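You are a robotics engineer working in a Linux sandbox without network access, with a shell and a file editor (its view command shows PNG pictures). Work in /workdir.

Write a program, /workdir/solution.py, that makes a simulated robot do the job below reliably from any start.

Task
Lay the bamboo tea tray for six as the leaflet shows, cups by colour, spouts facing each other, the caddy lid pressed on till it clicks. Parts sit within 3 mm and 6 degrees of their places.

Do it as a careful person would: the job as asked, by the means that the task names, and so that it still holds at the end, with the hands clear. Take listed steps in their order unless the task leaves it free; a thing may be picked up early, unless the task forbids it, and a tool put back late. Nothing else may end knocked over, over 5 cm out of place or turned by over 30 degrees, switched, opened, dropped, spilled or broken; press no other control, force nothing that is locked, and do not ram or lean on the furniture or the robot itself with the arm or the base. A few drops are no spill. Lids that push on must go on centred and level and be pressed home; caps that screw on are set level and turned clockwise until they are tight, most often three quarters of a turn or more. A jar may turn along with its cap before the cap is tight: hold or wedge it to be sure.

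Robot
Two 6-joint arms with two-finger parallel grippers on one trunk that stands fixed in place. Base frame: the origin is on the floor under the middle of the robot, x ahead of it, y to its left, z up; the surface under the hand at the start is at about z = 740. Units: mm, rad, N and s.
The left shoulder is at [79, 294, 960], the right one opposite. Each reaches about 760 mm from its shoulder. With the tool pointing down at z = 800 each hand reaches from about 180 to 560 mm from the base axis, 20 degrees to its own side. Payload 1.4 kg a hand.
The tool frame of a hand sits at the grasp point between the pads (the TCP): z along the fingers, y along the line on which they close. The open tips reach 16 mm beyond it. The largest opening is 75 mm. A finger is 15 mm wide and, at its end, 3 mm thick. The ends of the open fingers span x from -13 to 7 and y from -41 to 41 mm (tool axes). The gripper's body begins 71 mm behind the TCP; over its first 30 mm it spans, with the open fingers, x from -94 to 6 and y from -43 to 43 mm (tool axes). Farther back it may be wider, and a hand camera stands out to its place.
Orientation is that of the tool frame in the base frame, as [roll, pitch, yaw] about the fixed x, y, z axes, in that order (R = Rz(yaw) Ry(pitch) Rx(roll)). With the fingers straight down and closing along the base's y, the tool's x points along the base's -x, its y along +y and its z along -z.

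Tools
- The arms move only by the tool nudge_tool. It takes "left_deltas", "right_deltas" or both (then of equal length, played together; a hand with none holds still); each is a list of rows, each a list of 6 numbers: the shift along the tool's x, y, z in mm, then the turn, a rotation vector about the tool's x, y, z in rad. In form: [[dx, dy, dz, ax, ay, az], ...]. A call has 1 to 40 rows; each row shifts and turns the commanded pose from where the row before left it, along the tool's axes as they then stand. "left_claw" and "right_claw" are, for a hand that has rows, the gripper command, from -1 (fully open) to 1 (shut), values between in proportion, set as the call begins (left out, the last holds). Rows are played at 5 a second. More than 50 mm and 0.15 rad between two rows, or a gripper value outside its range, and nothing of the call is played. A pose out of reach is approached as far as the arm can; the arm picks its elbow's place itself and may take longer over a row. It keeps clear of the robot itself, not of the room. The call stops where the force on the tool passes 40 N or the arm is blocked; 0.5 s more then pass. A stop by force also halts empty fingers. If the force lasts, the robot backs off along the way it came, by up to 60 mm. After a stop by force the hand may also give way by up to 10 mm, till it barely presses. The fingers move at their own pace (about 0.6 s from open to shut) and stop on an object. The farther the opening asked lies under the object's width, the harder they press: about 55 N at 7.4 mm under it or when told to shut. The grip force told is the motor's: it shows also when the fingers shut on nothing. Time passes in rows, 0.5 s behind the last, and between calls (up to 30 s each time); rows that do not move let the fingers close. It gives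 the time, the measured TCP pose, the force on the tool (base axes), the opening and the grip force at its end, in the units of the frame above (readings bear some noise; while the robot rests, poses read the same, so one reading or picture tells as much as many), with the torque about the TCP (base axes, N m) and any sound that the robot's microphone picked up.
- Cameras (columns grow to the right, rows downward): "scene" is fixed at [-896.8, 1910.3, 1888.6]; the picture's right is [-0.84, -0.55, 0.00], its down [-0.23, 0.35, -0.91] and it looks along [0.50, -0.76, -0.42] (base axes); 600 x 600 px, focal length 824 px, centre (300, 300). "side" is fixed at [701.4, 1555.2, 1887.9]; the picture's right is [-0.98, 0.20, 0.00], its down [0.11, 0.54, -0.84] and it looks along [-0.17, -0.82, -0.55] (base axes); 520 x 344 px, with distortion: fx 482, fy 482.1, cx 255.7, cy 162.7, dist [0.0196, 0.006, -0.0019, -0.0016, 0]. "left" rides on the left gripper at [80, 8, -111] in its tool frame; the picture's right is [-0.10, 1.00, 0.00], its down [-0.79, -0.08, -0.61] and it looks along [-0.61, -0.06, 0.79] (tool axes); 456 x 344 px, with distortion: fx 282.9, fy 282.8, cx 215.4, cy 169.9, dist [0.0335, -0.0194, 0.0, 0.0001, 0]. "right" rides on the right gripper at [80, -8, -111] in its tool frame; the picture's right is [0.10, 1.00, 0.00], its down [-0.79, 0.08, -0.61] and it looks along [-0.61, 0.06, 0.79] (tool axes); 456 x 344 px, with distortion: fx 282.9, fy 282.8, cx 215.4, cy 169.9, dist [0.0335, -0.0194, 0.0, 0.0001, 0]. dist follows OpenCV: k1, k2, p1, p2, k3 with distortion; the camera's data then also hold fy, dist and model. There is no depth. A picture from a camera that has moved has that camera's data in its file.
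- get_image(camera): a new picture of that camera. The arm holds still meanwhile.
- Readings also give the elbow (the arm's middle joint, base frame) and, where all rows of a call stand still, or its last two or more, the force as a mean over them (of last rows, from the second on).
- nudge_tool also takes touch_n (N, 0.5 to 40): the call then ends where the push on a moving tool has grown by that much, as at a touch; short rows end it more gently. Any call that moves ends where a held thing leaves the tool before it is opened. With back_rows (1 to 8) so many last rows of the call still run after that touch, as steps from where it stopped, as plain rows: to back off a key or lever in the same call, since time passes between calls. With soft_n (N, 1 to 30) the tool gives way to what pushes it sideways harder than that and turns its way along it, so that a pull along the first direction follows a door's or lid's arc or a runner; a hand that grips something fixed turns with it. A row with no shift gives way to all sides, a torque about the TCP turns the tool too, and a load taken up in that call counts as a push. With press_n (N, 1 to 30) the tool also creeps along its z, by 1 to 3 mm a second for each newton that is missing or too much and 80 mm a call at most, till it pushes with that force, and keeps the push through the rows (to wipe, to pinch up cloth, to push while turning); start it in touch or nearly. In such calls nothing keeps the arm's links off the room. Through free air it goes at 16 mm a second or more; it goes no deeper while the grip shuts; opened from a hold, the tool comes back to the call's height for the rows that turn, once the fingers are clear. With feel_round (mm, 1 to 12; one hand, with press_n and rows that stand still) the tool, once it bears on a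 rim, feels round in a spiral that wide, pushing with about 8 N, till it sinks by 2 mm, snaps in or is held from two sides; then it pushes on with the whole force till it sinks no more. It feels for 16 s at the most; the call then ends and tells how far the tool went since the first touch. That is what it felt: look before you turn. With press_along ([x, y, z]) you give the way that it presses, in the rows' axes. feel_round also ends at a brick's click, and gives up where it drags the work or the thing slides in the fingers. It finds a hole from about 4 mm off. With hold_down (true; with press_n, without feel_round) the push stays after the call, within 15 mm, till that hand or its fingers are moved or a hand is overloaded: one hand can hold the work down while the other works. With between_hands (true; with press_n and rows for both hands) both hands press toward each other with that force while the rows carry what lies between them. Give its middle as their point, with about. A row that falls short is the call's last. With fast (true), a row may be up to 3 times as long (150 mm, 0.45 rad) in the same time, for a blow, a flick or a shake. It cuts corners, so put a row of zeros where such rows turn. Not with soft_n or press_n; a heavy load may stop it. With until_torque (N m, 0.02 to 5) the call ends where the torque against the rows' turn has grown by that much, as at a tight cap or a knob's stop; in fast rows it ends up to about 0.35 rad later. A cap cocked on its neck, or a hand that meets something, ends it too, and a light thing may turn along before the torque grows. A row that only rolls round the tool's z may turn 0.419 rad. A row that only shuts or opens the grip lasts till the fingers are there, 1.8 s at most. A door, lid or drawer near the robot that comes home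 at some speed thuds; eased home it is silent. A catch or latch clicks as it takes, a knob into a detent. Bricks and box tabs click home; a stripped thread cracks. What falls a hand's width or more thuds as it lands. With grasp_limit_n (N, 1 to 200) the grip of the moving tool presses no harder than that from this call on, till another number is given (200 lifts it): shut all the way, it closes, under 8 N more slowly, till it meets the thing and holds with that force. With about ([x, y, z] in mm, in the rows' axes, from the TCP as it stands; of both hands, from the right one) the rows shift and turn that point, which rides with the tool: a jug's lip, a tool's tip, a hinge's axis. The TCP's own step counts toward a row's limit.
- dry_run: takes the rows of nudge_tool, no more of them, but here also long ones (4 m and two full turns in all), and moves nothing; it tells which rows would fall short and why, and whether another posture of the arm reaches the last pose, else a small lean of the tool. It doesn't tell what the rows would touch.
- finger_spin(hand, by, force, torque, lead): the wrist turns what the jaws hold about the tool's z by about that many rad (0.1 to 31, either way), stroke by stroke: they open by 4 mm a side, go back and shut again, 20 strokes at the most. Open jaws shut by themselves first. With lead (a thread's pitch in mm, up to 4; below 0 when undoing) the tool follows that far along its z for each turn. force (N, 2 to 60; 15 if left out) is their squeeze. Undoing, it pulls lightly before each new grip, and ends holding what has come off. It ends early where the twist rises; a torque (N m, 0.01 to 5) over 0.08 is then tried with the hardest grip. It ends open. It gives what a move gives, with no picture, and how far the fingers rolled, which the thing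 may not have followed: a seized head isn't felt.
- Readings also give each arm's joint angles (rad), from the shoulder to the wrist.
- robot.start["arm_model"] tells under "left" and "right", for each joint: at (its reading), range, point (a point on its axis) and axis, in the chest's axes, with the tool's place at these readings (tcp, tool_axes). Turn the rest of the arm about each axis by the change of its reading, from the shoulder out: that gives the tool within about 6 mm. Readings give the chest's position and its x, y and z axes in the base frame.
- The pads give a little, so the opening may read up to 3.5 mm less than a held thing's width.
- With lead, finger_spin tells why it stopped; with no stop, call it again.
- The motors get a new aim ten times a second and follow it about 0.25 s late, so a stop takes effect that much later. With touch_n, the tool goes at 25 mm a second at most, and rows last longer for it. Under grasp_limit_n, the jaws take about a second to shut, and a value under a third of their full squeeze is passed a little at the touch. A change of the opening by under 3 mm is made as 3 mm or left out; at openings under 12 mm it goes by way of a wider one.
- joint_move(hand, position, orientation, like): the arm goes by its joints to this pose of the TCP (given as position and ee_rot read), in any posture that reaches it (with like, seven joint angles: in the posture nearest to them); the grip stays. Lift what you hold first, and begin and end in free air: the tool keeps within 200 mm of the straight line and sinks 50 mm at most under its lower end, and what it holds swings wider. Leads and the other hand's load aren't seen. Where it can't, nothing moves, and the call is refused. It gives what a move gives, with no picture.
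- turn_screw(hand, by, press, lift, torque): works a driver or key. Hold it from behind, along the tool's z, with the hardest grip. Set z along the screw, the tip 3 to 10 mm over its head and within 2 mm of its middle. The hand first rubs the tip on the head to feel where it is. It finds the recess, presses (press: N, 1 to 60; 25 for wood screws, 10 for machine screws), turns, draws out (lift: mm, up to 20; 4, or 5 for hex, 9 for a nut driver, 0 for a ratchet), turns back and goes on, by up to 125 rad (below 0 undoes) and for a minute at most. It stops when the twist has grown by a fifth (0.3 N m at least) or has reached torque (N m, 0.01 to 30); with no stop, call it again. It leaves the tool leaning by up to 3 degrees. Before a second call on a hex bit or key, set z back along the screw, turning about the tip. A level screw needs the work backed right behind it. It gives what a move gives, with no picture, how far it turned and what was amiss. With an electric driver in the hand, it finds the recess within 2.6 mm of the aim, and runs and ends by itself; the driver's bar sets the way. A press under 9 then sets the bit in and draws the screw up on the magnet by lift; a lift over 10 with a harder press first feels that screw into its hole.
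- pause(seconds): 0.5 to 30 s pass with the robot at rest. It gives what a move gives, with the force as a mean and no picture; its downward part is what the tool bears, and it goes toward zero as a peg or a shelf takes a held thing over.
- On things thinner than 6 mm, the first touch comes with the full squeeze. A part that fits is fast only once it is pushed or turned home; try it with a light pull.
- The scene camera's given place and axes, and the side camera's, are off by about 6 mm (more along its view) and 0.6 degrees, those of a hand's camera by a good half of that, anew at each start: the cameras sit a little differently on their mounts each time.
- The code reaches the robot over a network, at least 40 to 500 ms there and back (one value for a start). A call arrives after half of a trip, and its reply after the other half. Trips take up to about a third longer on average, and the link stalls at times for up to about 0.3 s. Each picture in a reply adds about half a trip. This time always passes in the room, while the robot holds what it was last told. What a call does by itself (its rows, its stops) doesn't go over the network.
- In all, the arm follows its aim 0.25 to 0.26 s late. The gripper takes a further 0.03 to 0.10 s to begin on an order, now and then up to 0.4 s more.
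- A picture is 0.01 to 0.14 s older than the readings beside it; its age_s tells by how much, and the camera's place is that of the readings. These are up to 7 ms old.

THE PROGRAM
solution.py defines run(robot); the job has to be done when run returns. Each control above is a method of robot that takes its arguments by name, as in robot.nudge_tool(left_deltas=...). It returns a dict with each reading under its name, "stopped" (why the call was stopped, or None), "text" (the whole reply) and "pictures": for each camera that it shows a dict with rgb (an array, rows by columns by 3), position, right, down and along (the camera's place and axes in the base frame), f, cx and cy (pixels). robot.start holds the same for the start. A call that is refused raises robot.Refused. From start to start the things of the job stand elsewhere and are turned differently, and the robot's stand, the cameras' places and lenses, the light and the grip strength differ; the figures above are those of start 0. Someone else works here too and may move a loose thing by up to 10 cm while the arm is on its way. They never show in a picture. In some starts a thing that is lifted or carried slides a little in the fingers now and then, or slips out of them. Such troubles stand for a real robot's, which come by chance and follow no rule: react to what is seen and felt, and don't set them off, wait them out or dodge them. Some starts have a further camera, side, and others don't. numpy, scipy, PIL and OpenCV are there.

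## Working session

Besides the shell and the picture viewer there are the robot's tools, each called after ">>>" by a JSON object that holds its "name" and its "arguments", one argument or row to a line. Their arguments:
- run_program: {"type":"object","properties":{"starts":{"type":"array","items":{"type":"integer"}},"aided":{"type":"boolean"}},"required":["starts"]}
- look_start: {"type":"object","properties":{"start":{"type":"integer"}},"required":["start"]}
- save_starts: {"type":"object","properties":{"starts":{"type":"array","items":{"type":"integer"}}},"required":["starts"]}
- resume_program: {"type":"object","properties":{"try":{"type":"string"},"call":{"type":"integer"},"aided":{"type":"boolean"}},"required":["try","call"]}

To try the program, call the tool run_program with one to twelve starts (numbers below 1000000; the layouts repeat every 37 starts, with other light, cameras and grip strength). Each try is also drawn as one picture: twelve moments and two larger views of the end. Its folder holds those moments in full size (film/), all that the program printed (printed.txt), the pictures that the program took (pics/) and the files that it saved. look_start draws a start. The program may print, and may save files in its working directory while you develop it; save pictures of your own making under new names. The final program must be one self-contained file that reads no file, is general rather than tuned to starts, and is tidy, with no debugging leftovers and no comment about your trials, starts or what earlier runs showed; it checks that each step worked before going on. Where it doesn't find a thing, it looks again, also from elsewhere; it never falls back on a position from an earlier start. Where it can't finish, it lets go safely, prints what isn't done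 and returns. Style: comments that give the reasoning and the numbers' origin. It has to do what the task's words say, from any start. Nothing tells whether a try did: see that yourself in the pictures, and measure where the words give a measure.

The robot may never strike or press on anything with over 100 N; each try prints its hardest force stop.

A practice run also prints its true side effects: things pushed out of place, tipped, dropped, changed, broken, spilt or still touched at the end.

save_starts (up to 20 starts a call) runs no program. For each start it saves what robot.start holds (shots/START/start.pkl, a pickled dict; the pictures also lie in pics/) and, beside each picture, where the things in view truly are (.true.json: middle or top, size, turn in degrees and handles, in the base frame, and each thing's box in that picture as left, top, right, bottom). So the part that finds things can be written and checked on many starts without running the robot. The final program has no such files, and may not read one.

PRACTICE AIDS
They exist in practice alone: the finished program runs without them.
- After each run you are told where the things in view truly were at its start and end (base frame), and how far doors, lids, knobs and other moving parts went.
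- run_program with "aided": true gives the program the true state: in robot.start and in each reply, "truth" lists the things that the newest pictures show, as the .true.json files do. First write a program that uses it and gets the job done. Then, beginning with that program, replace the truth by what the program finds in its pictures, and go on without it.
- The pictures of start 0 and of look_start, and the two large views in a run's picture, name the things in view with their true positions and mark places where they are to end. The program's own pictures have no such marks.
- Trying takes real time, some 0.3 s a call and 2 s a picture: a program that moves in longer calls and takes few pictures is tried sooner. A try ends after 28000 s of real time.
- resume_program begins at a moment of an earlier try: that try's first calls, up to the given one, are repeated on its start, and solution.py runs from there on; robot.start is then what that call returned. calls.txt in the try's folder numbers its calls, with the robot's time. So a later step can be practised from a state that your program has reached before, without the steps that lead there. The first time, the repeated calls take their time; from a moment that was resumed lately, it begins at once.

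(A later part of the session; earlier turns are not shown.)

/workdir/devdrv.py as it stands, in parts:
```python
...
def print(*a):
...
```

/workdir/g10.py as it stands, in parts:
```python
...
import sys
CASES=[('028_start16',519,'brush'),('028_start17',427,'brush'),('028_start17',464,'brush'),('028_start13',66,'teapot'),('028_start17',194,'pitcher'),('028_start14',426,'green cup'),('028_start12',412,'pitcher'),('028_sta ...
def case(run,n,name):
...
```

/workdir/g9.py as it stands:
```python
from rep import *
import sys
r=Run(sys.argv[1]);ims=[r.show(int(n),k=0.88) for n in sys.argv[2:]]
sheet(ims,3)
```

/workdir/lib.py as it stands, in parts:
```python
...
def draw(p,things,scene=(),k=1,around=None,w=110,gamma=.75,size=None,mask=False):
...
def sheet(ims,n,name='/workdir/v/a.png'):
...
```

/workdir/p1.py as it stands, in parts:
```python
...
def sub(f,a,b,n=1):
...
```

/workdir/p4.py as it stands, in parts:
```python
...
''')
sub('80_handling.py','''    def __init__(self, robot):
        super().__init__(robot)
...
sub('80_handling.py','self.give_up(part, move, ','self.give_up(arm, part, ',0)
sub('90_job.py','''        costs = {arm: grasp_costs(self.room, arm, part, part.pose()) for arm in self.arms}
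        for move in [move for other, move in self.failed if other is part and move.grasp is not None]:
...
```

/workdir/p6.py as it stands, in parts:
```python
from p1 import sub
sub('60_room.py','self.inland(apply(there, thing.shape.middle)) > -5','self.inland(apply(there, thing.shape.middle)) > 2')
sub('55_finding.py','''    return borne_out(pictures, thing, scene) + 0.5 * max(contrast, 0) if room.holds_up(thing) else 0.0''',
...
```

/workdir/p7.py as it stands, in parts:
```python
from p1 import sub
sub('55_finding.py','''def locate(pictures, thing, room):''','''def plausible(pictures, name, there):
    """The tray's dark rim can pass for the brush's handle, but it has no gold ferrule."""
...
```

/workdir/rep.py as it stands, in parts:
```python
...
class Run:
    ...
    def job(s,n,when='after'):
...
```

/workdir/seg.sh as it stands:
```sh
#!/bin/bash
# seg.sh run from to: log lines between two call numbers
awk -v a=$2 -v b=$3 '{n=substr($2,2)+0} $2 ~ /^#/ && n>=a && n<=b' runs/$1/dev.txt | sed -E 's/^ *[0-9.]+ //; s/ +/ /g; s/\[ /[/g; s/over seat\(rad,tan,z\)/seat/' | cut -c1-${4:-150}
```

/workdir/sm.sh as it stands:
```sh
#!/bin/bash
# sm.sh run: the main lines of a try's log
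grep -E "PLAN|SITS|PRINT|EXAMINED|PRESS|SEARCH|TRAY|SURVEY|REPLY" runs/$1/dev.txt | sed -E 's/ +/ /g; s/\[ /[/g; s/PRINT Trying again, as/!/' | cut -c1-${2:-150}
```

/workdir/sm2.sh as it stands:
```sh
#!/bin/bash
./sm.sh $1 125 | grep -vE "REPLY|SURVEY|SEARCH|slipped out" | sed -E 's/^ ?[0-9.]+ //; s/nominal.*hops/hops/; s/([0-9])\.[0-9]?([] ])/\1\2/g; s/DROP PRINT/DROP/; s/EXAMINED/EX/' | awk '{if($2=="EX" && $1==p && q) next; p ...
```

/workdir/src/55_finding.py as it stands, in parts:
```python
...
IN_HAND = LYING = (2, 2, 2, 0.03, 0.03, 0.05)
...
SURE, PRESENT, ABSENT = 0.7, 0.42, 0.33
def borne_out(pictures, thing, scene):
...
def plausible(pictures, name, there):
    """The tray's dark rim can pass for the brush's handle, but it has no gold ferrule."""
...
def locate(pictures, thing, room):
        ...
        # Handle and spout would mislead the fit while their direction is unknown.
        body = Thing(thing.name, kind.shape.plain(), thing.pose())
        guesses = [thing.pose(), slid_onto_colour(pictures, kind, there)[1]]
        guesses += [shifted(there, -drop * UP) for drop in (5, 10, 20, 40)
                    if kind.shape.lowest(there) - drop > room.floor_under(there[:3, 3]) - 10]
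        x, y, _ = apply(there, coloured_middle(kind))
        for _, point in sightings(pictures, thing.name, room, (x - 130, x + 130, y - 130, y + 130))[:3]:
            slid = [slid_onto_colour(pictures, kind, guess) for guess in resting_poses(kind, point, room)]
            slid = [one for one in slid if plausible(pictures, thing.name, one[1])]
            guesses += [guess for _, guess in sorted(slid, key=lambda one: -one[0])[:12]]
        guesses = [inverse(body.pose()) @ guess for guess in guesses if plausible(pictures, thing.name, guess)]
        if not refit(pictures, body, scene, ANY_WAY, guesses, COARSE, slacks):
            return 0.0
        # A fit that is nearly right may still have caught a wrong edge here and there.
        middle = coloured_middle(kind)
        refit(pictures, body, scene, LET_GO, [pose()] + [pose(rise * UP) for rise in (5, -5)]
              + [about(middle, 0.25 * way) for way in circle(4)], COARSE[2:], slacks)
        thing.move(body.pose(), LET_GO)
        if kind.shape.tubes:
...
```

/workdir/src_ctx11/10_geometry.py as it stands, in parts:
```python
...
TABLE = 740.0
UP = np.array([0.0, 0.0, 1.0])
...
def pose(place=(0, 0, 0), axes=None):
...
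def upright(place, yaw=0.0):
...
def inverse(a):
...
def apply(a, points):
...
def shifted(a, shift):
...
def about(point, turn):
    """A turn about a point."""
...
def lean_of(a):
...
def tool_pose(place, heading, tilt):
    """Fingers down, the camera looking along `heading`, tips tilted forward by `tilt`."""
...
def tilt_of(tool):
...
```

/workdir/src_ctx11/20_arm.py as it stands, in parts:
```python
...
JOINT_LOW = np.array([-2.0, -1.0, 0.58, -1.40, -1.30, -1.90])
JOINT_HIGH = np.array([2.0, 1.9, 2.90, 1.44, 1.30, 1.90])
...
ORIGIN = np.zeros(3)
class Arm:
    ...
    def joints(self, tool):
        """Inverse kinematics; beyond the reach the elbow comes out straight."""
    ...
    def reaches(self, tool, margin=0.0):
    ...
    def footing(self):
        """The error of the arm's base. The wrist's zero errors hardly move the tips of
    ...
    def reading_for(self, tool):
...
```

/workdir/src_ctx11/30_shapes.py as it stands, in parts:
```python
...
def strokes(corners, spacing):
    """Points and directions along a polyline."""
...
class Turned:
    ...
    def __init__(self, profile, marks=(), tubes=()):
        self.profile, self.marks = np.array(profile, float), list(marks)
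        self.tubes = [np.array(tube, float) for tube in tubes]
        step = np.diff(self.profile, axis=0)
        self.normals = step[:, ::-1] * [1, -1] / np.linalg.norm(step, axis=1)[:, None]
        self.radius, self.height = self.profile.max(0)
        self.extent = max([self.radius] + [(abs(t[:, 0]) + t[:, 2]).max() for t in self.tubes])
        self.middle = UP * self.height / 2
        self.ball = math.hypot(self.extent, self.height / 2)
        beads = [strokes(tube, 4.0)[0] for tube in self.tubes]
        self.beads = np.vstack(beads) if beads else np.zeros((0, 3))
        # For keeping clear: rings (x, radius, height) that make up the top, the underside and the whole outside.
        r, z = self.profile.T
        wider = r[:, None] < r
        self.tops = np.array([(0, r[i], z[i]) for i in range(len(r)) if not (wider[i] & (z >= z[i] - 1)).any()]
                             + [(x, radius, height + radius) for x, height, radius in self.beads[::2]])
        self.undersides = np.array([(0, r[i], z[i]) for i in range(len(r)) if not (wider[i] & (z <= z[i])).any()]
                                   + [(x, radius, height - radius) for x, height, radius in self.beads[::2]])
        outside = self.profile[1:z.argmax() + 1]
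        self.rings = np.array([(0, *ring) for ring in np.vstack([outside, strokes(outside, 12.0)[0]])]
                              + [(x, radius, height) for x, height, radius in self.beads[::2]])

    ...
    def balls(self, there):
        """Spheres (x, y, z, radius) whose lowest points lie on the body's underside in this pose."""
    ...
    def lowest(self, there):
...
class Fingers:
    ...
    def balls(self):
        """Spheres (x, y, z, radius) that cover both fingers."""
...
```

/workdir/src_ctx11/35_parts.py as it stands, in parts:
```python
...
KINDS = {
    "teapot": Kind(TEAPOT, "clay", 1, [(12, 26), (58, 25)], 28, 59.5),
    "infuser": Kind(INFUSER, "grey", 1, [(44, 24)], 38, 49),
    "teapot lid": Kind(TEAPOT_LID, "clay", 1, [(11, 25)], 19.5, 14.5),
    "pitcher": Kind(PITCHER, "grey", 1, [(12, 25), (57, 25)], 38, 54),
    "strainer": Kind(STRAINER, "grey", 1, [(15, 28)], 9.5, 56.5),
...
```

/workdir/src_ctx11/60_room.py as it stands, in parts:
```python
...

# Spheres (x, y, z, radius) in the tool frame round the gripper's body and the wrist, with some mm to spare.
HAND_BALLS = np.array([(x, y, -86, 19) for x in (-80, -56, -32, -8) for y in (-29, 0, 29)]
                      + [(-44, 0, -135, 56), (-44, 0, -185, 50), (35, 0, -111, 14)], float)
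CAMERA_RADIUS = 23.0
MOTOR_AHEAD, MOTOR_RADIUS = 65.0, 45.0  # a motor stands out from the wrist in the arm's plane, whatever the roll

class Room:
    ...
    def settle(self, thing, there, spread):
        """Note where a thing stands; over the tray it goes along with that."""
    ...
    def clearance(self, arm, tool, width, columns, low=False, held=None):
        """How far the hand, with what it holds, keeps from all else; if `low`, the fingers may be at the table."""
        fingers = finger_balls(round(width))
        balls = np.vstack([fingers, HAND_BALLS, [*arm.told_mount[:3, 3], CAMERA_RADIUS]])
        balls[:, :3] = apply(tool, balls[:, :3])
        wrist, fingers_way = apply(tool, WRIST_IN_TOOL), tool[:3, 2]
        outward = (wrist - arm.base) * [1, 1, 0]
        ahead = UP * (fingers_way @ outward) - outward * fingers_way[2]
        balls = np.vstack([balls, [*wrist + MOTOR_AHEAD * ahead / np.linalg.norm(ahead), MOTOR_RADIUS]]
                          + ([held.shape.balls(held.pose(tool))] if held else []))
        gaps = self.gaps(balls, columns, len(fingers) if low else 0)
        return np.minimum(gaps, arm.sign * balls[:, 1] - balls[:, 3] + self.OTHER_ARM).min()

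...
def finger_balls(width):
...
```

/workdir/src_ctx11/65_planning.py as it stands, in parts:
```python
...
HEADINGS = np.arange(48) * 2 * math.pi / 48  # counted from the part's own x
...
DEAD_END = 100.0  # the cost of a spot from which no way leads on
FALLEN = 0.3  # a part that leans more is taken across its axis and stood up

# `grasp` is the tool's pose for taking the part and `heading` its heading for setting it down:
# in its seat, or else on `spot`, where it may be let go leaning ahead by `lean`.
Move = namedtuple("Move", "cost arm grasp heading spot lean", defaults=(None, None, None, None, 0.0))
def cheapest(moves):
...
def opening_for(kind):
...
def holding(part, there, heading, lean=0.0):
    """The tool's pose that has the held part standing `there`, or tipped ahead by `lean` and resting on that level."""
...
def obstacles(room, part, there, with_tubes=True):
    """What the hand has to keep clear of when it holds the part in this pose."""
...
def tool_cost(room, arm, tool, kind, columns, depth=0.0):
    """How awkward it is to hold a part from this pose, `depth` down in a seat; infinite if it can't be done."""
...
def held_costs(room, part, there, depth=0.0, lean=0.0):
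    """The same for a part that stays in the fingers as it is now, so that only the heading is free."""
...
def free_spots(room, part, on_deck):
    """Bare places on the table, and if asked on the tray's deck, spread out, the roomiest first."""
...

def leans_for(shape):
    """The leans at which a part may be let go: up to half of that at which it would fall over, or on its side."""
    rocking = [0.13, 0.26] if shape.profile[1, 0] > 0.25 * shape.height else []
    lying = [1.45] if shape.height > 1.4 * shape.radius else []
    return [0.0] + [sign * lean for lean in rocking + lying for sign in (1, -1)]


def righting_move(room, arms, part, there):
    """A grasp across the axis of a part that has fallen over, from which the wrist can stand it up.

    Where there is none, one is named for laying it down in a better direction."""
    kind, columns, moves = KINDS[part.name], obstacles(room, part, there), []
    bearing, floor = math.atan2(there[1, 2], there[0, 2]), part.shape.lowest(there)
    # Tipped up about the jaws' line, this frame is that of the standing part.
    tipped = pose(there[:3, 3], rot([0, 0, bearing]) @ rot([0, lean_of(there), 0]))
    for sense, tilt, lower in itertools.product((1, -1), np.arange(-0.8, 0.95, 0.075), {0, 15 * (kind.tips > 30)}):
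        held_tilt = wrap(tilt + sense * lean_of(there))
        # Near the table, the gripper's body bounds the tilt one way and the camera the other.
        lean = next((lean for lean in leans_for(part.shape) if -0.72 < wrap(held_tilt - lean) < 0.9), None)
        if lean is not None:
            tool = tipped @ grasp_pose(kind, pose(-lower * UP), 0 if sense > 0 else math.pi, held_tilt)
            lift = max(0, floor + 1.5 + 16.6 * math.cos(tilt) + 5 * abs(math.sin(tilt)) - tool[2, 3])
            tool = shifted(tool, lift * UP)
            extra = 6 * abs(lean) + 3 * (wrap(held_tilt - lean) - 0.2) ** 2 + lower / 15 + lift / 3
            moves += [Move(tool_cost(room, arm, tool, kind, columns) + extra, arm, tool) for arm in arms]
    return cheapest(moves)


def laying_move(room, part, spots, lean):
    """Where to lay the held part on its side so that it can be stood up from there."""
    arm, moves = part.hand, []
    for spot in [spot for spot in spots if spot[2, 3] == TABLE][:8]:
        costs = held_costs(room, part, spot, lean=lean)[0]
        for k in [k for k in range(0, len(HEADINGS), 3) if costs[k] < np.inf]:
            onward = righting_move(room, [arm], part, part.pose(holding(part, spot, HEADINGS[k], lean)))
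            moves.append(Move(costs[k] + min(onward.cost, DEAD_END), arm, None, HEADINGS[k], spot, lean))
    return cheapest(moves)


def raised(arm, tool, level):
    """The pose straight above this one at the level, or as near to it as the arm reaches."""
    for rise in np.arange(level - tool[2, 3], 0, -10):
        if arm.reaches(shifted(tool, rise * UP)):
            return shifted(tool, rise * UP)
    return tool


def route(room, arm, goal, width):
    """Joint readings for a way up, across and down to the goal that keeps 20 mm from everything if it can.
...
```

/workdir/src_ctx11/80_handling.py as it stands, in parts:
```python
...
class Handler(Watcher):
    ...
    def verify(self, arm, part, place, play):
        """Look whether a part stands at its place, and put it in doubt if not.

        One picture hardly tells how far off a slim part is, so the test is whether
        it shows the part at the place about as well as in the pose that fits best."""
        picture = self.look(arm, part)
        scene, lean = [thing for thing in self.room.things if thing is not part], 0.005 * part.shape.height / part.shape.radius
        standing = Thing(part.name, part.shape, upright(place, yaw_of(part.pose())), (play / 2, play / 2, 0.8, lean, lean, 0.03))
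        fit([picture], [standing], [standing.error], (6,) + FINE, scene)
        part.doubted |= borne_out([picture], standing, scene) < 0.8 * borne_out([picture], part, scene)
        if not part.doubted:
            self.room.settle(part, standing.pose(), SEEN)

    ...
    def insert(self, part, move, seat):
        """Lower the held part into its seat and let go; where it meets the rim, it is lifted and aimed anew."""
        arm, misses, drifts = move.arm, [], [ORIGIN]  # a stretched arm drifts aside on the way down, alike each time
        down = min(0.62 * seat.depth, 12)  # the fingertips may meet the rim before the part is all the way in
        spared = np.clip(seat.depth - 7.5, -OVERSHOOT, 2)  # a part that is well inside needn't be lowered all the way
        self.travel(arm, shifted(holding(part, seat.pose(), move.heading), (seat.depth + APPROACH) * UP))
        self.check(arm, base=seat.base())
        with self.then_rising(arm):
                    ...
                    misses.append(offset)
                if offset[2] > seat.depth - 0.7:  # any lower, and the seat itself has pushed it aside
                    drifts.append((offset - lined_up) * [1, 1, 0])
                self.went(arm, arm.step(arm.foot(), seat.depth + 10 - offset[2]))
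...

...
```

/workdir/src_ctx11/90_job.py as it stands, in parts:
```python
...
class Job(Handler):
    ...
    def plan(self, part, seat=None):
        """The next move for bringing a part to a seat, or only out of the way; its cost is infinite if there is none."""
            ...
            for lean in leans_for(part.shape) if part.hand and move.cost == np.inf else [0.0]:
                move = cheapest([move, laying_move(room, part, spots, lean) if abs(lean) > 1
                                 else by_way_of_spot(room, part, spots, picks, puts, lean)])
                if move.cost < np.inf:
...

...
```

```bash
cd /workdir && cat > h7.py <<'E'
from g10 import *
r=Run('028_start13');ims=[]
j,part,p=case('028_start13',225,'caddy lid')
for n in (221,223,225):
    if n in r.looks:
        jj,a,pp,f=r.job(n);ims.append(draw(pp,[],j.room.things,around=part,w=70,size=300))
sheet(ims,3)
E
rm -f v/a.png; python3 h7.py; grep -n "def draw" -A22 lib.py
```

```text
25:def draw(p,things,scene=(),k=1,around=None,w=110,gamma=.75,size=None,mask=False):
26-    rgb=p.rgb
27-    if mask: rgb=np.where(p.free[...,None]>0,rgb,rgb//2+np.array([0,0,60],'u1'))
28-    if around is not None:
29-        tool=p.tool();c=apply(inverse(p.camera())@around.pose(tool),around.shape.middle);x,y=p.project(c)
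30-        w=w or 2.15*around.shape.ball*283/c[2]
31-        k=(size/w) if size else k
32-        M=np.array([[-k,0,k*(x+w/2)],[0,-k,k*(y+w/2)]]);sh=(size or int(w*k),)*2
33-    else:
34-        H,W=rgb.shape[:2];M=np.array([[-k,0,k*(W-1)],[0,-k,k*(H-1)]],float);sh=(int(W*k),int(H*k))
35-    im=cv2.warpAffine((255*(rgb/255.)**gamma).astype('u1'),M,sh,flags=cv2.INTER_CUBIC)
36-    for t in things:
37-        _,px,_=p.outline(t,scene)
38-        for u in px@M[:,:2].T+M[:,2]:
39-            if np.all(abs(u)<3000): cv2.circle(im,tuple(np.round(u*8).astype(int).tolist()),7,(0,255,255),-1,cv2.LINE_AA,3)
40-    return im
41-def sheet(ims,n,name='/workdir/v/a.png'):
42-    ims=list(ims)
43-    while len(ims)%n: ims.append(ims[0]*0)
44-    cv2.imwrite(name,np.vstack([np.hstack(ims[i:i+n]) for i in range(0,len(ims),n)])[:,:,::-1])
45-SV=[1,2,5,6,11,12,13,16,17,20,21,23]
46-def ray(p,uv):
47-    xy=(np.array(uv,float)-p.centre)/p.focal;x=xy.copy();k=p.distortion
```

View /workdir/v/a.png

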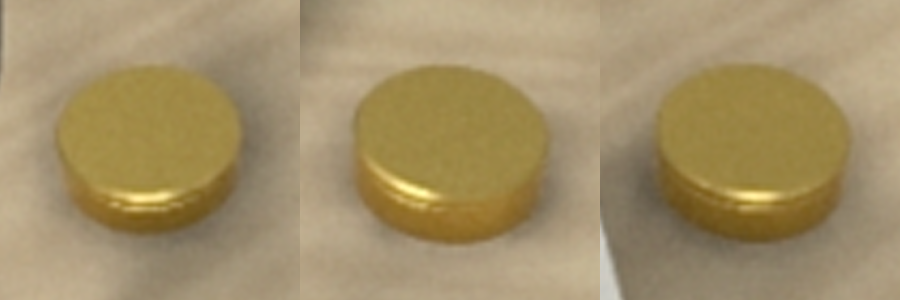

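```bash
cd /workdir && cat > p8.py <<'E'
from p1 import sub
import re
sub('55_finding.py','''            slid = [one for one in slid if plausible(pictures, thing.name, one[1])]
            guesses += [guess for _, guess in sorted(slid, key=lambda one: -one[0])[:12]]
''','''            # The caddy's lid has the same outline either way up, and is likelier to be upright.
            slid.sort(key=lambda one: 0.03 * lean_of(one[1]) - one[0])
            guesses += [guess for _, guess in slid if plausible(pictures, thing.name, guess)][:12]
''')
sub('60_room.py','''round the gripper's body and the wrist, with some mm to spare.''','''round the gripper's body, wrist and camera, with some mm to spare.''')
sub('60_room.py','''(35, 0, -111, 14)], float)
CAMERA_RADIUS = 23.0
''','''(35, 0, -111, 14)]
                      + [(80, y, -111, 23) for y in (-8, 8)], float)
''')
sub('60_room.py','''        balls = np.vstack([fingers, HAND_BALLS, [*arm.told_mount[:3, 3], CAMERA_RADIUS]])
''','''        balls = np.vstack([fingers, HAND_BALLS])
''')
sub('30_shapes.py','''        outside = self.profile[1:z.argmax() + 1]
        self.rings = np.array([(0, *ring) for ring in np.vstack([outside, strokes(outside, 12.0)[0]])]''','''        self.outside = self.profile[1:z.argmax() + 1]
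        self.rings = np.array([(0, *ring) for ring in np.vstack([self.outside, strokes(self.outside, 12.0)[0]])]''')
s=open('src/65_planning.py').read()
a=s.index('def leans_for(shape):');b=s.index('def raised(arm')
s=s[:a]+'''def leans_for(shape):
    """The leans at which a part may be let go: those from which it rocks back onto its foot, and then on its side."""
    leans, (radii, heights) = np.arange(0, 1.56, 0.02), shape.profile.T
    middles = (np.outer(np.sin(leans), radii) + np.outer(np.cos(leans), shape.middle[2] - heights)).max(1)
    limit = leans[(np.diff(middles, append=0) < 0).argmax()] - 0.14  # it falls over once its middle stops rising
    return [0.0] + [sign * lean for lean in (limit / 3, 2 * limit / 3, limit, ON_SIDE) for sign in (1, -1)]


def height_of(balls, tool):
    return (apply(tool, balls[:, :3])[:, 2] - balls[:, 3]).min()


@functools.cache
def grips_across(name):
    """The tool's poses in a part's frame for holding it across its axis, from any side and at any tilt.

    Each comes with how far the fingertips reach past the axis, and with the cost of standing the part up from it."""
    kind, grips = KINDS[name], []
    for lower, tilt in itertools.product((0, 10, 20), np.arange(-31, 32) / 10):
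        pads = kind.tips + 5 - lower
        if lower and (pads < 15 or abs(2 * np.interp(pads, *kind.shape.outside.T[::-1]) - kind.width) > 5):
            continue
        reach = np.clip(pads - 6, 5, 11)
        grip = tool_pose(pads * UP, 0, tilt) @ pose([2, 0, reach - 16.6])
        for lean in leans_for(kind.shape):
            # Near the table, the gripper's body bounds the tilt one way and the camera the other.
            tipped = about(ORIGIN, [0, lean, 0])
            if abs(tilt - lean) < 1.05 and height_of(HAND_BALLS, tipped @ grip) > kind.shape.lowest(tipped) + 2:
                cost = lower / 15 + 3 * (tilt - lean - 0.1) ** 2 + 4 * abs(lean) + LAYING * (abs(lean) == ON_SIDE)
                grips += [(upright(ORIGIN, heading) @ grip, reach, cost) for heading in HEADINGS]
                break
    return grips


def righting_move(room, arms, part, there, limit=np.inf):
    """A grasp for a part that has fallen over, from which the wrist can stand it up; it has to cost under `limit`.

    Where there is none, one is named for laying it down in a better direction."""
    kind, columns, floor = KINDS[part.name], obstacles(room, part, there), part.shape.lowest(there)
    best = Move(limit)
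    for grip, reach, cost in grips_across(part.name):
        # The hand comes straight down, so the jaws' line may slope only by what their play allows.
        _, slope, down = there[2, :3] @ grip[:3, :3]
        if cost < best.cost and abs(slope) < 0.39 and down < -0.5:
            lift = max(0, floor + 1.5 - height_of(finger_balls(round(opening_for(kind))), there @ grip))
            tool, cost = shifted(there @ grip, lift * UP), cost + 12 * slope ** 2 + lift / 3
            for arm in arms if reach - lift > 3 else []:
                best = cheapest([best, Move(cost + tool_cost(room, arm, tool, kind, columns), arm, tool)])
    return best if best.arm else Move(np.inf)


def laying_move(room, part, spots, lean):
    """Where to lay the held part on its side so that it can be stood up from there, if that can be had."""
    arm, best = part.hand, Move(np.inf)
    moves = [Move(cost, arm, None, heading, spot, lean) for spot in spots if spot[2, 3] == TABLE
             for heading, cost in zip(HEADINGS[::2], held_costs(room, part, spot, lean=lean)[0, ::2]) if cost < np.inf]
    for move in sorted(moves, key=lambda move: move.cost)[:60]:
        lying = part.pose(holding(part, move.spot, move.heading, lean))
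        onward = righting_move(room, [arm], part, lying, min(LAYING, best.cost - move.cost))
        best = cheapest([best, move._replace(cost=move.cost + min(onward.cost, DEAD_END))])
    return best


'''+s[b:]
s=s.replace('''FALLEN = 0.3  # a part that leans more is taken across its axis and stood up
''','''FALLEN = 0.3  # a part that leans more is taken across its axis and stood up
ON_SIDE, LAYING = 1.55, 15.0  # the lean at which a part is laid on its side, and the cost of having to do that
''')
open('src/65_planning.py','w').write(s)
sub('90_job.py','if abs(lean) > 1\n','if abs(lean) == ON_SIDE\n')
E
python3 p8.py && ./build.sh && cat > h8.py <<'E'
from g10 import *
for n,k in KINDS.items(): print(n,np.round(leans_for(k.shape)[5],2),end='; ')
print()
for c in CASES:
    j,part,p=case(*c);room=j.room
    if lean_of(part.pose())<.3: continue
    seat=next(s for s in j.seats if s.name==part.name and not s.part)
    txt='%s %s %s'%(c[0][-2:],c[1],c[2])
    for rep in range(3):
        t0=time.time();m=j.plan(part,seat)
        if m.cost==np.inf: txt+=' | no pick';break
        g=inverse(part.pose())@m.grasp
        txt+=' | %s c%.1f tilt %.2f slope %.2f held %.2f'%(m.arm.name[0],m.cost,tilt_of(m.grasp),m.grasp[2,1],tilt_of(g))
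        a=m.arm;a.q=a.goal=a.reading_for(m.grasp);part.move(part.pose(),IN_HAND,hand=a);a.holds=part;a.width=KINDS[part.name].width
        a.q=a.goal=a.reading_for(raised(a,m.grasp,m.grasp[2,3]+45))
        m=j.plan(part,seat)
        if m.cost==np.inf: txt+=' NO PUT';break
        if m.spot is None: txt+=' -> seat c%.1f'%m.cost;break
        tool=holding(part,m.spot,m.heading,m.lean);txt+=' -> %s lean %.2f tilt %.2f c%.1f'%(m.spot[:3,3].round(),m.lean,tilt_of(tool),m.cost)
        try: route(room,a,shifted(tool,15*UP),a.width)
        except Trouble as e: txt+=' NO ROUTE'
        txt+=' %.0fs'%(time.time()-t0)
        if abs(m.lean)!=ON_SIDE: break
        there=part.pose(tool);a.holds=None;room.settle(part,there,LYING)
    print(txt)
E
python3 h8.py
```

```text
2579 solution.py
teapot 0.44; infuser 0.56; teapot lid 1.12; pitcher 0.4; strainer 1.4; caddy 0.44; caddy lid 1.12; brush 0.04; brush stand 1.02; stand 1.4; green cup 0.42; white cup 0.42; blue cup 0.42; 
16 519 brush | l c16.3 tilt 0.63 slope 0.13 held -0.90 -> seat c6.3
17 427 brush | l c24.9 tilt 0.01 slope -0.14 held -1.50 -> [440. 260. 740.] lean -1.55 tilt 0.05 c5.6 98s | l c5.4 tilt 0.75 slope -0.00 held -0.80 -> [320.  60. 740.] lean 0.00 tilt -0.80 c5.0 15s
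17 464 brush | no pick
13 66 teapot | no pick
17 194 pitcher | r c7.0 tilt 0.57 slope -0.27 held -1.00 -> [436. -64. 762.] lean -0.27 tilt -0.73 c6.1 21s
14 426 green cup | r c3.9 tilt 0.64 slope -0.01 held -0.80 -> seat c3.9
12 412 pitcher | r c25.4 tilt 0.62 slope 0.02 held 2.20 -> [ 640. -420.  740.] lean 1.55 tilt 0.65 c101.1 33s | r c24.2 tilt 0.45 slope -0.13 held 2.00 -> [ 640. -420.  740.] lean 1.55 tilt 0.45 c100.6 32s | r c24.0 tilt 0.55 slope -0.00 held 2.10 -> [ 640. -420.  740.] lean 1.55 tilt 0.55 c100.7 29s
16 160 pitcher | r c22.5 tilt -0.15 slope -0.03 held -1.70 -> [ 460. -400.  740.] lean -1.55 tilt -0.15 c4.3 30s | r c3.8 tilt 0.85 slope -0.00 held -0.70 -> [411. -82. 762.] lean 0.00 tilt -0.70 c4.1 6s
17 231 caddy | r c25.5 tilt 0.53 slope 0.02 held 2.10 -> [ 320. -380.  740.] lean 1.55 tilt 0.55 c6.3 63s | r c4.4 tilt -0.45 slope -0.00 held 1.10 -> [436. -64. 762.] lean 0.00 tilt 1.10 c5.1 9s
15 225 strainer | r c12.1 tilt 0.69 slope -0.01 held -2.30 NO PUT
13 225 caddy lid | no pick
13 341 stand | r c1.5 tilt 0.55 slope 0.02 held -0.00 -> seat c0.5
14 237 strainer | r c7.9 tilt -0.25 slope 0.09 held 2.10 -> [345. -37. 762.] lean 1.40 tilt 0.70 c2.6 59s
12 79 stand | no pick
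17 450 stand | l c2.4 tilt 0.18 slope 0.28 held 0.50 -> [435. -62. 762.] lean 0.00 tilt 0.50 c1.9 9s
```

```bash
cd /workdir && cat > h9.py <<'E'
from g10 import *
for c in (CASES[6],CASES[9]):
    j,part,p=case(*c);room=j.room
    m=j.plan(part,None);a=m.arm;part.move(part.pose(),IN_HAND,hand=a) if 0 else None
    a.q=a.goal=a.reading_for(m.grasp);part.move(part.pose(),IN_HAND,hand=a);a.holds=part
    spots=free_spots(room,part,True);print(c,len(spots),[tuple(s[:2,3].astype(int).tolist()) for s in spots if s[1,3]<100])
    for lean in ((1.55,) if c is CASES[6] else (-1.4,-1.55)):
        for spot in spots:
            if spot[1,3]>100: continue
            s=''
            for h in HEADINGS[::3]:
                tool=holding(part,spot,h,lean);q=a.joints(inverse(a.footing())@tool);sp=np.minimum(q-JOINT_LOW,JOINT_HIGH-q)
                if sp.min()<.02: s+='  j%d'%sp.argmin()
                elif not a.reaches(shifted(tool,45*UP)): s+='  up'
                else: s+='%4.0f'%room.clearance(a,tool,opening_for(KINDS[part.name]),room.columns(),low=True)
            print(lean,spot[:2,3].astype(int),s)
E
python3 h9.py
```

```text
('028_start12', 412, 'pitcher') 9 [(419, -8), (418, -100), (640, -420), (500, -101)]
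1.55 [419  -8]   44  44  44  44  44  32  32  j5  j5  j5  j5  j5  j5  j5  36  44
1.55 [ 418 -100]   44  44  44  44  44  32  j5  j5  j5  j5  j5  j5  j5  j5  44  44
1.55 [ 640 -420]   11  26  up  j2  j2  j5  j5  j5  j5  j5  j5  j2  j2 -17  11  11
1.55 [ 500 -101]   23  20  23  31  32  32  j5  j5  j5  j5  j5  j5  j5  21  31  25
('028_start15', 225, 'strainer') 22 [(367, -7), (373, -99), (620, -140), (620, 0), (680, -420), (520, -420), (680, -300), (500, -240), (600, -420), (340, -260), (340, -420), (448, -1)]
-1.4 [367  -7]   j3  j3  j3  j3  j3  j3  -3 -12  j5  j5  j5  j5  j5  -6 -24  j3
-1.4 [373 -99]   j3  j3  j3  j3  j3  -6  -6 -12  j5  j5  j5  j5  -6  -6  up  j3
-1.4 [ 620 -140]   j3  j3  j3  j3  j3  j2  j5  j5  j5  j5  j5  j5  j2  j2  j3  j3
-1.4 [620   0]   j3  j3  j3  j3  j3  j2  j2  j5  j5  j5  j5  j5  j2  j2  j3  j3
-1.4 [ 680 -420]   j3  j3  j3  j2  j2  j5  j5  j5  j5  j5  j5  j2  j2  j3  j3  j3
-1.4 [ 520 -420]   j3  j3  j3  j2 -26  j5  j5  j5  j5  j5 -83-118  j3  j3  j3  j3
-1.4 [ 680 -300]   j3  j3  j3  j3  j2  j2  j5  j5  j5  j5  j5  j2  j2  j3  j3  j3
-1.4 [ 500 -240]   j3  j3  j3  j3  j3 -28  j5  j5  j5  j5  j5 -11 -11  j3  j3  j3
-1.4 [ 600 -420]   j3  j3  j3  j2  j2  j5  j5  j5  j5  j5  j5  j2  j2  j3  j3  j3
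-1.4 [ 340 -260]   j3  j3  j3  up -28 -28 -17  j5  j5  j5  j5 -30 -34 -30  up  j3
-1.4 [ 340 -420]   j3  j3 -21 -13 -18  j5  j5  j5  j5  j5-100-126-130  j3  j3  j3
-1.4 [448  -1]   j3  j3  j3  j3  j3  j3  -6  -6  j5  j5  j5  j5  j5 -27  j2  j3
-1.55 [367  -7]   j3  j3  j3  j3  j3  j3  10  10  j5  j5  j5  j5  j5  18  -9  j3
-1.55 [373 -99]   j3  j3  j3  j3  j3  10  14  10  j5  j5  j5  j5  10  -1  -1  j3
-1.55 [ 620 -140]   j3  j3  j3  j3  j2  j2  j5  j5  j5  j5  j5  j5  j2  j2  j3  j3
-1.55 [620   0]   j3  j3  j3  j3  j3  j2  j2  j5  j5  j5  j5  j5  j2  j2  j2  j3
-1.55 [ 680 -420]   j3  j3  j3  j2  j2  j2  j5  j5  j5  j5  j2  j2  j2  j3  j3  j3
-1.55 [ 520 -420]   j3  j3  j3  j2 -22  j5  j5  j5  j5  j5 -72-105  j2  j3  j3  j3
-1.55 [ 680 -300]   j3  j3  j3  j2  j2  j2  j5  j5  j5  j5  j5  j2  j2  j2  j3  j3
-1.55 [ 500 -240]   j3  j3  j3  j3  up -12  j5  j5  j5  j5  j5  -4  -9  j3  j3  j3
-1.55 [ 600 -420]   j3  j3  j3  j2  j2  j5  j5  j5  j5  j5  j5  j2  j2  j3  j3  j3
-1.55 [ 340 -260]   j3  j3  up -12 -12 -12 -11  j5  j5  j5  j5 -11 -23 -11 -24  j3
-1.55 [ 340 -420]   j3  up  -3 -10 -12  j5  j5  j5  j5  j5 -89-116-120  up  j3  j3
-1.55 [448  -1]   j3  j3  j3  j3  j3  j2  -2   0  j5  j5  j5  j5  j5 -20  j2  j3
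```

```bash
cd /workdir && cat > p9.py <<'E'
from p1 import sub
sub('65_planning.py','def laying_move(room, part, spots, lean):','def laying_move(room, arms, part, spots, lean):')
sub('65_planning.py','''    arm, best = part.hand, Move(np.inf)
    moves = [Move(cost, arm, None, heading, spot, lean) for spot in spots if spot[2, 3] == TABLE
''','''    best = Move(np.inf)
    moves = [Move(cost, part.hand, None, heading, spot, lean) for spot in spots
''')
sub('65_planning.py','righting_move(room, [arm], part, lying,','righting_move(room, arms, part, lying,')
sub('65_planning.py','if abs(tilt - lean) < 1.05 and','if -0.82 < tilt - lean < 1.05 and')
sub('90_job.py','laying_move(room, part, spots, lean)','laying_move(room, self.arms, part, spots, lean)')
E
python3 p9.py && ./build.sh && python3 h8.py
```

```text
2579 solution.py
teapot 0.44; infuser 0.56; teapot lid 1.12; pitcher 0.4; strainer 1.4; caddy 0.44; caddy lid 1.12; brush 0.04; brush stand 1.02; stand 1.4; green cup 0.42; white cup 0.42; blue cup 0.42; 
16 519 brush | l c33.9 tilt 0.32 slope 0.13 held -1.20 -> [580. 320. 740.] lean -1.55 tilt 0.35 c5.6 109s | l c5.3 tilt 0.75 slope -0.00 held -0.80 -> [400. 320. 740.] lean 0.00 tilt -0.80 c7.1 16s
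17 427 brush | l c24.9 tilt 0.01 slope -0.14 held -1.50 -> [440. 260. 740.] lean -1.55 tilt 0.05 c5.6 103s | l c5.4 tilt 0.75 slope -0.00 held -0.80 -> [320.  60. 740.] lean 0.00 tilt -0.80 c5.0 16s
17 464 brush | no pick
13 66 teapot | no pick
17 194 pitcher | r c6.8 tilt 0.57 slope -0.27 held -1.00 -> [436. -64. 762.] lean -0.27 tilt -0.73 c6.1 21s
14 426 green cup | r c3.9 tilt 0.64 slope -0.01 held -0.80 -> seat c3.9
12 412 pitcher | r c25.4 tilt 0.62 slope 0.02 held 2.20 -> [419.  -9. 762.] lean 1.55 tilt 0.65 c7.5 35s | l c6.3 tilt 0.45 slope 0.13 held -1.10 -> [419.  -9. 762.] lean -0.27 tilt -0.83 c6.2 23s
16 160 pitcher | r c22.5 tilt -0.15 slope -0.03 held -1.70 -> [ 460. -400.  740.] lean -1.55 tilt -0.15 c4.3 35s | r c3.8 tilt 0.65 slope -0.00 held -0.90 -> [411. -82. 762.] lean 0.00 tilt -0.90 c6.2 5s
17 231 caddy | r c25.5 tilt 0.53 slope 0.02 held 2.10 -> [436. -64. 762.] lean 1.55 tilt 0.55 c5.1 66s | l c4.0 tilt 0.65 slope 0.00 held -0.90 -> [320.  80. 740.] lean 0.00 tilt -0.90 c6.3 9s
15 225 strainer | r c12.7 tilt 0.79 slope -0.01 held -2.20 -> [374. -99. 762.] lean -1.40 tilt -0.80 c4.8 59s
13 225 caddy lid | no pick
13 341 stand | r c1.5 tilt 0.55 slope 0.02 held -0.00 -> seat c0.5
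14 237 strainer | r c7.9 tilt -0.25 slope 0.09 held 2.10 -> [345. -37. 762.] lean 1.40 tilt 0.70 c2.6 65s
12 79 stand | no pick
17 450 stand | l c2.4 tilt 0.18 slope 0.28 held 0.50 -> [435. -62. 762.] lean 0.00 tilt 0.50 c1.9 8s
```

```bash
cd /workdir && sed -i 's/if -0.82 < tilt - lean < 1.05 and/if -0.92 < tilt - lean < 1.05 and/' src/65_planning.py && ./sm2.sh 028_start12 | head -30 | cut -c1-140
```

```text
#41 PLAN teapot [446 336 740 ] left cost 1 tilt 0.50 
#51 DROP teapot [546 136 817]
#65 EX teapot True [556 138 739] -> [555 137 740 ] lean 0
#65 PLAN teapot [555 137 740 ] left cost 2 tilt 0.50 
#67 ! the stand is not where it was.
#79 EX stand True [667 225 755] -> [668 225 755] lean 179
#79 PLAN teapot [555 137 740 ] left cost 2 tilt 0.50 
#111 SITS teapot True [0 0 -0 ] hops 5 dips 1
#111 PLAN infuser [323 250 739] left cost 1 tilt 0.50 
#237 SITS infuser False [2 1 8] hops 20 dips 7
#243 EX infuser True [559 27 784 ] -> [557 26 775] lean 0
#243 PLAN teapot lid [755 233 740 ] left cost 7 tilt 0.94 
#252 DROP teapot lid [750 230 822]
#260 EX teapot lid True [750 226 739] -> [752 226 740 ] lean 0
#260 PLAN teapot lid [752 226 740 ] left cost 12 tilt 0.94 
#292 SITS teapot lid True [-0 1 0] hops 4 dips 1
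#292 PLAN teapot lid [558 27 814] left cost 102 tilt 0.50 via [480 320 740] lean 0.00 
#312 PLAN infuser [559 25 775] left cost 1 tilt 0.50 
#342 SITS infuser True [1 0 1 ] hops 2 dips 1
#342 PLAN teapot lid [480 318 740 ] left cost 1 tilt 0.50 
#344 ! the teapot lid is not where it was.
#356 EX teapot lid True [411 345 740] -> [413 345 740 ] lean 0
#356 PLAN teapot lid [413 345 740 ] left cost 1 tilt 0.50 
#387 SITS teapot lid True [-0 0 0] hops 5 dips 1
#387 PLAN pitcher [663 -478 740] right cost 7 tilt 0.78 via [418 -100 761] lean 0.00 
#390 ! the pitcher has been moved.
#390 PLAN pitcher [663 -478 740 ] right cost 7 tilt 0.78 via [418 -100 761] lean 0.00 
#400 DROP pitcher [631 -307 827]
#412 EX pitcher True [607 -349 765] -> [606 -349 766] lean 90
#412 PLAN pitcher [606 -349 766] right cost 12 tilt 0.55 RIGHTING
```

```bash
cd /workdir && ./seg.sh 028_start12 119 243 130 | grep -vE "move|REPLY" | sed -E 's/ tool\[[^]]*\]//; s/tray [0-9/]+//' | head -70; grep -iE "teapot|infuser" runs/028_start12/printed.txt | cut -c1-200 | head
```

```text
#121 look held[-1.7 0. -0.6][-0.1 0.3 0.1] sup 121/166 | seat[-1.9 1.2 36.1] lean 0.6  
#121 line up [-0.2 0. 0. ] q [-47.1 91.1 83.6 89.3 -14.3 18.3]
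#123 look held[-0.4 -0.1 0.4][0.1 -0.2 -0. ] sup 121/165 | seat[-0.2 0.4 15.4] lean 0.5  
#125 look held[-0.1 -0. 0.2][0. -0. -0.] sup 122/165 | seat[-1.2 1.3 5.6] lean 0.4  
#127 look held[0. 0.1 -0. ][-0.1 0. 0.1] sup 120/165 | seat[-0.6 0.1 4.6] lean 0.5  
#135 lower 7.2
#136 look held[-0.1 0.1 0.2][-0.1 0. 0.1] sup 98/116 | seat[1.9 -0.7 -34.3] lean 1.0  
#137 line up [-0.3 0.2 -0. ] q [-47.3 91.4 95.3 76.9 -14.4 17.8]
#139 look held[-0.1 -0.2 0. ][0.2 -0.1 -0.1] sup 121/163 | seat[0.2 1.8 4.4] lean 0.6  
#141 look held[0.3 -0. -0.3][0. 0.1 -0. ] sup 120/165 | seat[0.2 0.9 4. ] lean 0.3  
#143 look held[-0.2 0. 0.3][-0.1 -0.1 0. ] sup 121/165 | seat[-0.7 -0.3 4.8] lean 0.3  
#151 lower 7.1
#152 look held[0. 0.1 0. ][-0.1 0.1 0. ] sup 98/116 | seat[1.2 -1.1 -34.4] lean 0.7  
#153 line up [-0.4 0.3 -0. ] q [-47.6 90.8 95.3 76.9 -14. 17.5]
#155 look held[0. -0.2 -0.1][0.2 -0.1 -0.1] sup 122/165 | seat[-0.8 1.2 3.9] lean 0.3  
#157 look held[0. -0.1 -0. ][0.1 -0. -0. ] sup 120/165 | seat[0. 1.3 4.5] lean 0.4  
#159 look held[-0. 0.2 0.1][-0.2 0.1 0.1] sup 120/165 | seat[-0.3 -1.4 3. ] lean 0.5  
#161 look held[0. -0. -0.][0. -0. -0.] sup 121/165 | seat[-0.1 0.2 5.5] lean 0.5  
#169 lower 7.1
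#170 look held[-0.1 0.1 0.1][-0.1 0. 0.1] sup 100/117 | seat[2. -0.5 -34.4] lean 0.9  
#171 line up [-0.3 0.2 -0. ] q [-47.5 91.3 94.4 78.3 -14.2 17.3]
#173 look held[0. -0.1 -0.1][0.1 -0.1 -0.1] sup 122/165 | seat[-1.2 2. 6.8] lean 0.5  
#175 look held[-0. -0. 0.][0. -0. -0.] sup 121/165 | seat[0.8 -1.1 3.4] lean 0.2  
#177 look held[0. 0. -0.][-0. 0. 0.] sup 122/165 | seat[-0.3 1.4 4.7] lean 0.5  
#179 look held[0.1 -0.1 -0.1][0.1 0. -0. ] sup 122/165 | seat[0.1 0.9 6.5] lean 0.4  
#187 lower 7.0
#188 look held[-0.1 0.2 0.2][-0.2 -0. 0.1] sup 99/117 | seat[1.6 -1.1 -34.3] lean 0.9  
#189 line up [-0.4 0.2 -0. ] q [-47.5 91.4 95.1 77. -14. 17.1]
#191 look held[0.1 -0.2 -0.2][0.2 0. -0.1] sup 122/165 | seat[-0.5 1. 4.5] lean 0.3  
#193 look held[-0. 0.1 0.1][-0.1 0. 0.1] sup 119/165 | seat[0.4 -2. 4.7] lean 0.6  
#195 look held[-0. -0.1 -0. ][0.1 -0. -0.1] sup 121/165 | seat[-0.7 -0.4 3.5] lean 0.3  
#204 lower 6.6
#205 look held[0. 0.2 0. ][-0.2 0.1 0.1] sup 99/116 | seat[1.8 -0.6 -33.9] lean 1.0  
#206 line up [-0.4 0.3 0. ] q [-47.5 91.4 95.1 77.1 -14.1 17.3]
#208 look held[0.1 -0.2 -0.2][0.2 -0. -0.1] sup 121/165 | seat[1. 1.8 4.4] lean 0.4  
#210 look held[0.1 0. -0.1][0. 0.1 -0. ] sup 121/165 | seat[-0.3 1.1 6.8] lean 0.4  
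#212 look held[-0.1 0. 0.1][-0. -0. 0.] sup 120/165 | seat[-0.1 0. 5.5] lean 0.4  
#220 lower 7.5
#221 look held[-0.1 0.1 0.2][-0.1 -0. 0.1] sup 97/116 | seat[2. -0.8 -33.8] lean 1.2  
#222 line up [-0.6 0.3 0. ] q [-47.6 92.1 94.7 77.1 -13.9 17.2]
#224 look held[0.1 -0. -0.2][0.1 0. -0. ] sup 121/165 | seat[-0.8 0.4 2.1] lean 0.5  
#233 lower 7.2
#234 look held[-0.2 0. 0.4][-0.1 -0. 0. ] sup 100/117 | seat[1.6 -0.3 -34. ] lean 0.5  
#235 grip 60 -> 59.8 force [0.5 0.3 1.1]
#237 look focus[0. -0.3 0. ] sup 23/124  ['infuser']
#237 SITS infuser False [2. 1.2 8.4] nominal 2.6 lean 0.4 hops 20 dips 7
#239 look  
#241 look  
#243 look  
#243 EXAMINED infuser True [559. 27.4 784. ] -> [557.9 26.7 775.6] lean 0
#243 PLAN teapot lid [755.1 233.8 740. ] left cost 7.6 tilt 0.94 
```

```bash
cd /workdir && cat > p10.py <<'E'
from p1 import sub
sub('80_handling.py','''        part.doubted |= borne_out([picture], standing, scene) < 0.8 * borne_out([picture], part, scene)
''','''        part.doubted = borne_out([picture], standing, scene) < max(PRESENT, 0.8 * borne_out([picture], part, scene))
''')
sub('80_handling.py','''                if offset[2] > seat.depth - 0.7:  # any lower, and the seat itself has pushed it aside
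''','''                if not down < offset[2] < seat.depth - 0.7:  # there the seat's mouth has pushed it aside
''')
E
python3 p10.py; ./seg.sh 028_start17 318 350 130 | grep -vE "move|REPLY" | head -30; rm -f v/a.png; python3 g9.py 028_start17 326 328 334 336
```

```text
#322 lower 0.8
#323 grip 0 -> 42.8 force [-0.9 0. 0.7]
#326 look tool[0.1 0.8 -0.1] held[-2.1 0.1 -0.1][0. 0.3 -0. ] sup 136/172 | seat[-4.5 0.6 36.1] lean 1.9 tray 39/157 ['tray']
#326 PRINT Trying again, as the tray is not where it was.
#329 look tool[0.6 -0.3 1.3] tray 186/236 
#329 TRAY [-1.8 2.1 -0.1] -0.2
#329 PLAN caddy [268.6 -368.8 901.6] held right cost 0.5 tilt -0.30 
#332 look tool[-1.1 -0. 0. ] held[-0. -0. -0.][0.1 -0.1 -0. ] sup 137/171 | seat[-0.6 0.2 30.5] lean 0.1 tray 57/167 
#332 line up [0. 0. 0.] q [14.8 103.9 83.1 96.2 -2.3 5.9]
#334 look tool[-0.3 0.2 0.3] held[-0.3 0.2 0.2][-0.2 -0.1 0.1] sup 135/172 | seat[-5.7 0.2 8.9] lean 1.1 tray 54/172 ['tray']
#335 PRINT Trying again, as the tray is not where it was.
#338 look tool[0.1 0.2 1.4] tray 187/237 
#338 TRAY [0.6 0.1 -0. ] 0.1
#338 PLAN caddy [267.5 -368.2 911. ] held right cost 0.5 tilt -0.30 
#341 look tool[-1.5 -0.1 -0. ] held[0.2 -0.1 -0.2][0.1 0.1 -0. ] sup 139/172 | seat[-1.1 -2.6 32.5] lean 0.7 tray 57/162 
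#341 line up [0. 0. 0.] q [14.4 106. 78.1 100.2 -2.4 4.9]
#343 look tool[0. 0.4 0.3] held[-0. -0. 0.][0. -0. -0.] sup 137/172 | seat[-3.1 -0.9 13.3] lean 0.7 tray 54/170 ['tray']
#344 PRINT Trying again, as the tray is not where it was.
#347 look tool[-0. 0.1 1.2] tray 189/238 
#347 TRAY [0.6 0.2 -0. ] 0.1
#347 PLAN caddy [260. -366. 910.2] held right cost 0.5 tilt -0.30 
#350 look tool[-1.3 -0. -0.3] held[-0. -0. 0.1][0.1 0. -0. ] sup 140/172 | seat[7.3 -2.9 43.1] lean 1.5 tray 50/184 
#350 line up [0. 0. 0.] q [14.7 105. 76.5 99.1 -3. 5.1]Traceback (most recent call last):
  File "/workdir/g9.py", line 3, in <module>
    r=Run(sys.argv[1]);ims=[r.show(int(n),k=0.88) for n in sys.argv[2:]]
                            ~~~~~~^^^^^^^^^^^^^^^
  File "/workdir/rep.py", line 18, in show
    j,a,p,f=s.job(n);im=draw(p,j.room.things,j.room.things,k=k,**kw);cv2.putText(im,str(n),(4,14),0,.5,(255,255,0),1);return im
            ~~~~~^^^
  File "/workdir/rep.py", line 14, in job
    j=Job(FakeRobot());e=s.looks[n];restore(j,pickle.loads(pickle.dumps(e[when])));a=j.arms[e['arm']=='right']
                         ~~~~~~~^^^
KeyError: 328
```

View /workdir/v/a.png

```text
The path /workdir/v/a.png does not exist. Please provide a valid path.
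```

```bash
cd /workdir && rm -f v/a.png; python3 g9.py 028_start17 326 329 334 350; ./sm2.sh 028_start17 | grep -A4 "#347" | cut -c1-140
```

```text
#347 TRAY [0 0 -0 ] 0.1
#347 PLAN caddy [260 -366 910] held right cost 0 tilt -0.30 
#378 SITS caddy True [0 -0 0] hops 8 dips 1
#378 PLAN caddy lid [691 -389 739] right cost 3 tilt 0.78 
#387 DROP caddy lid [659 -282 868]
#401 EX caddy lid True [615 -282 740 ] -> [616 -283 740 ] lean 0
```

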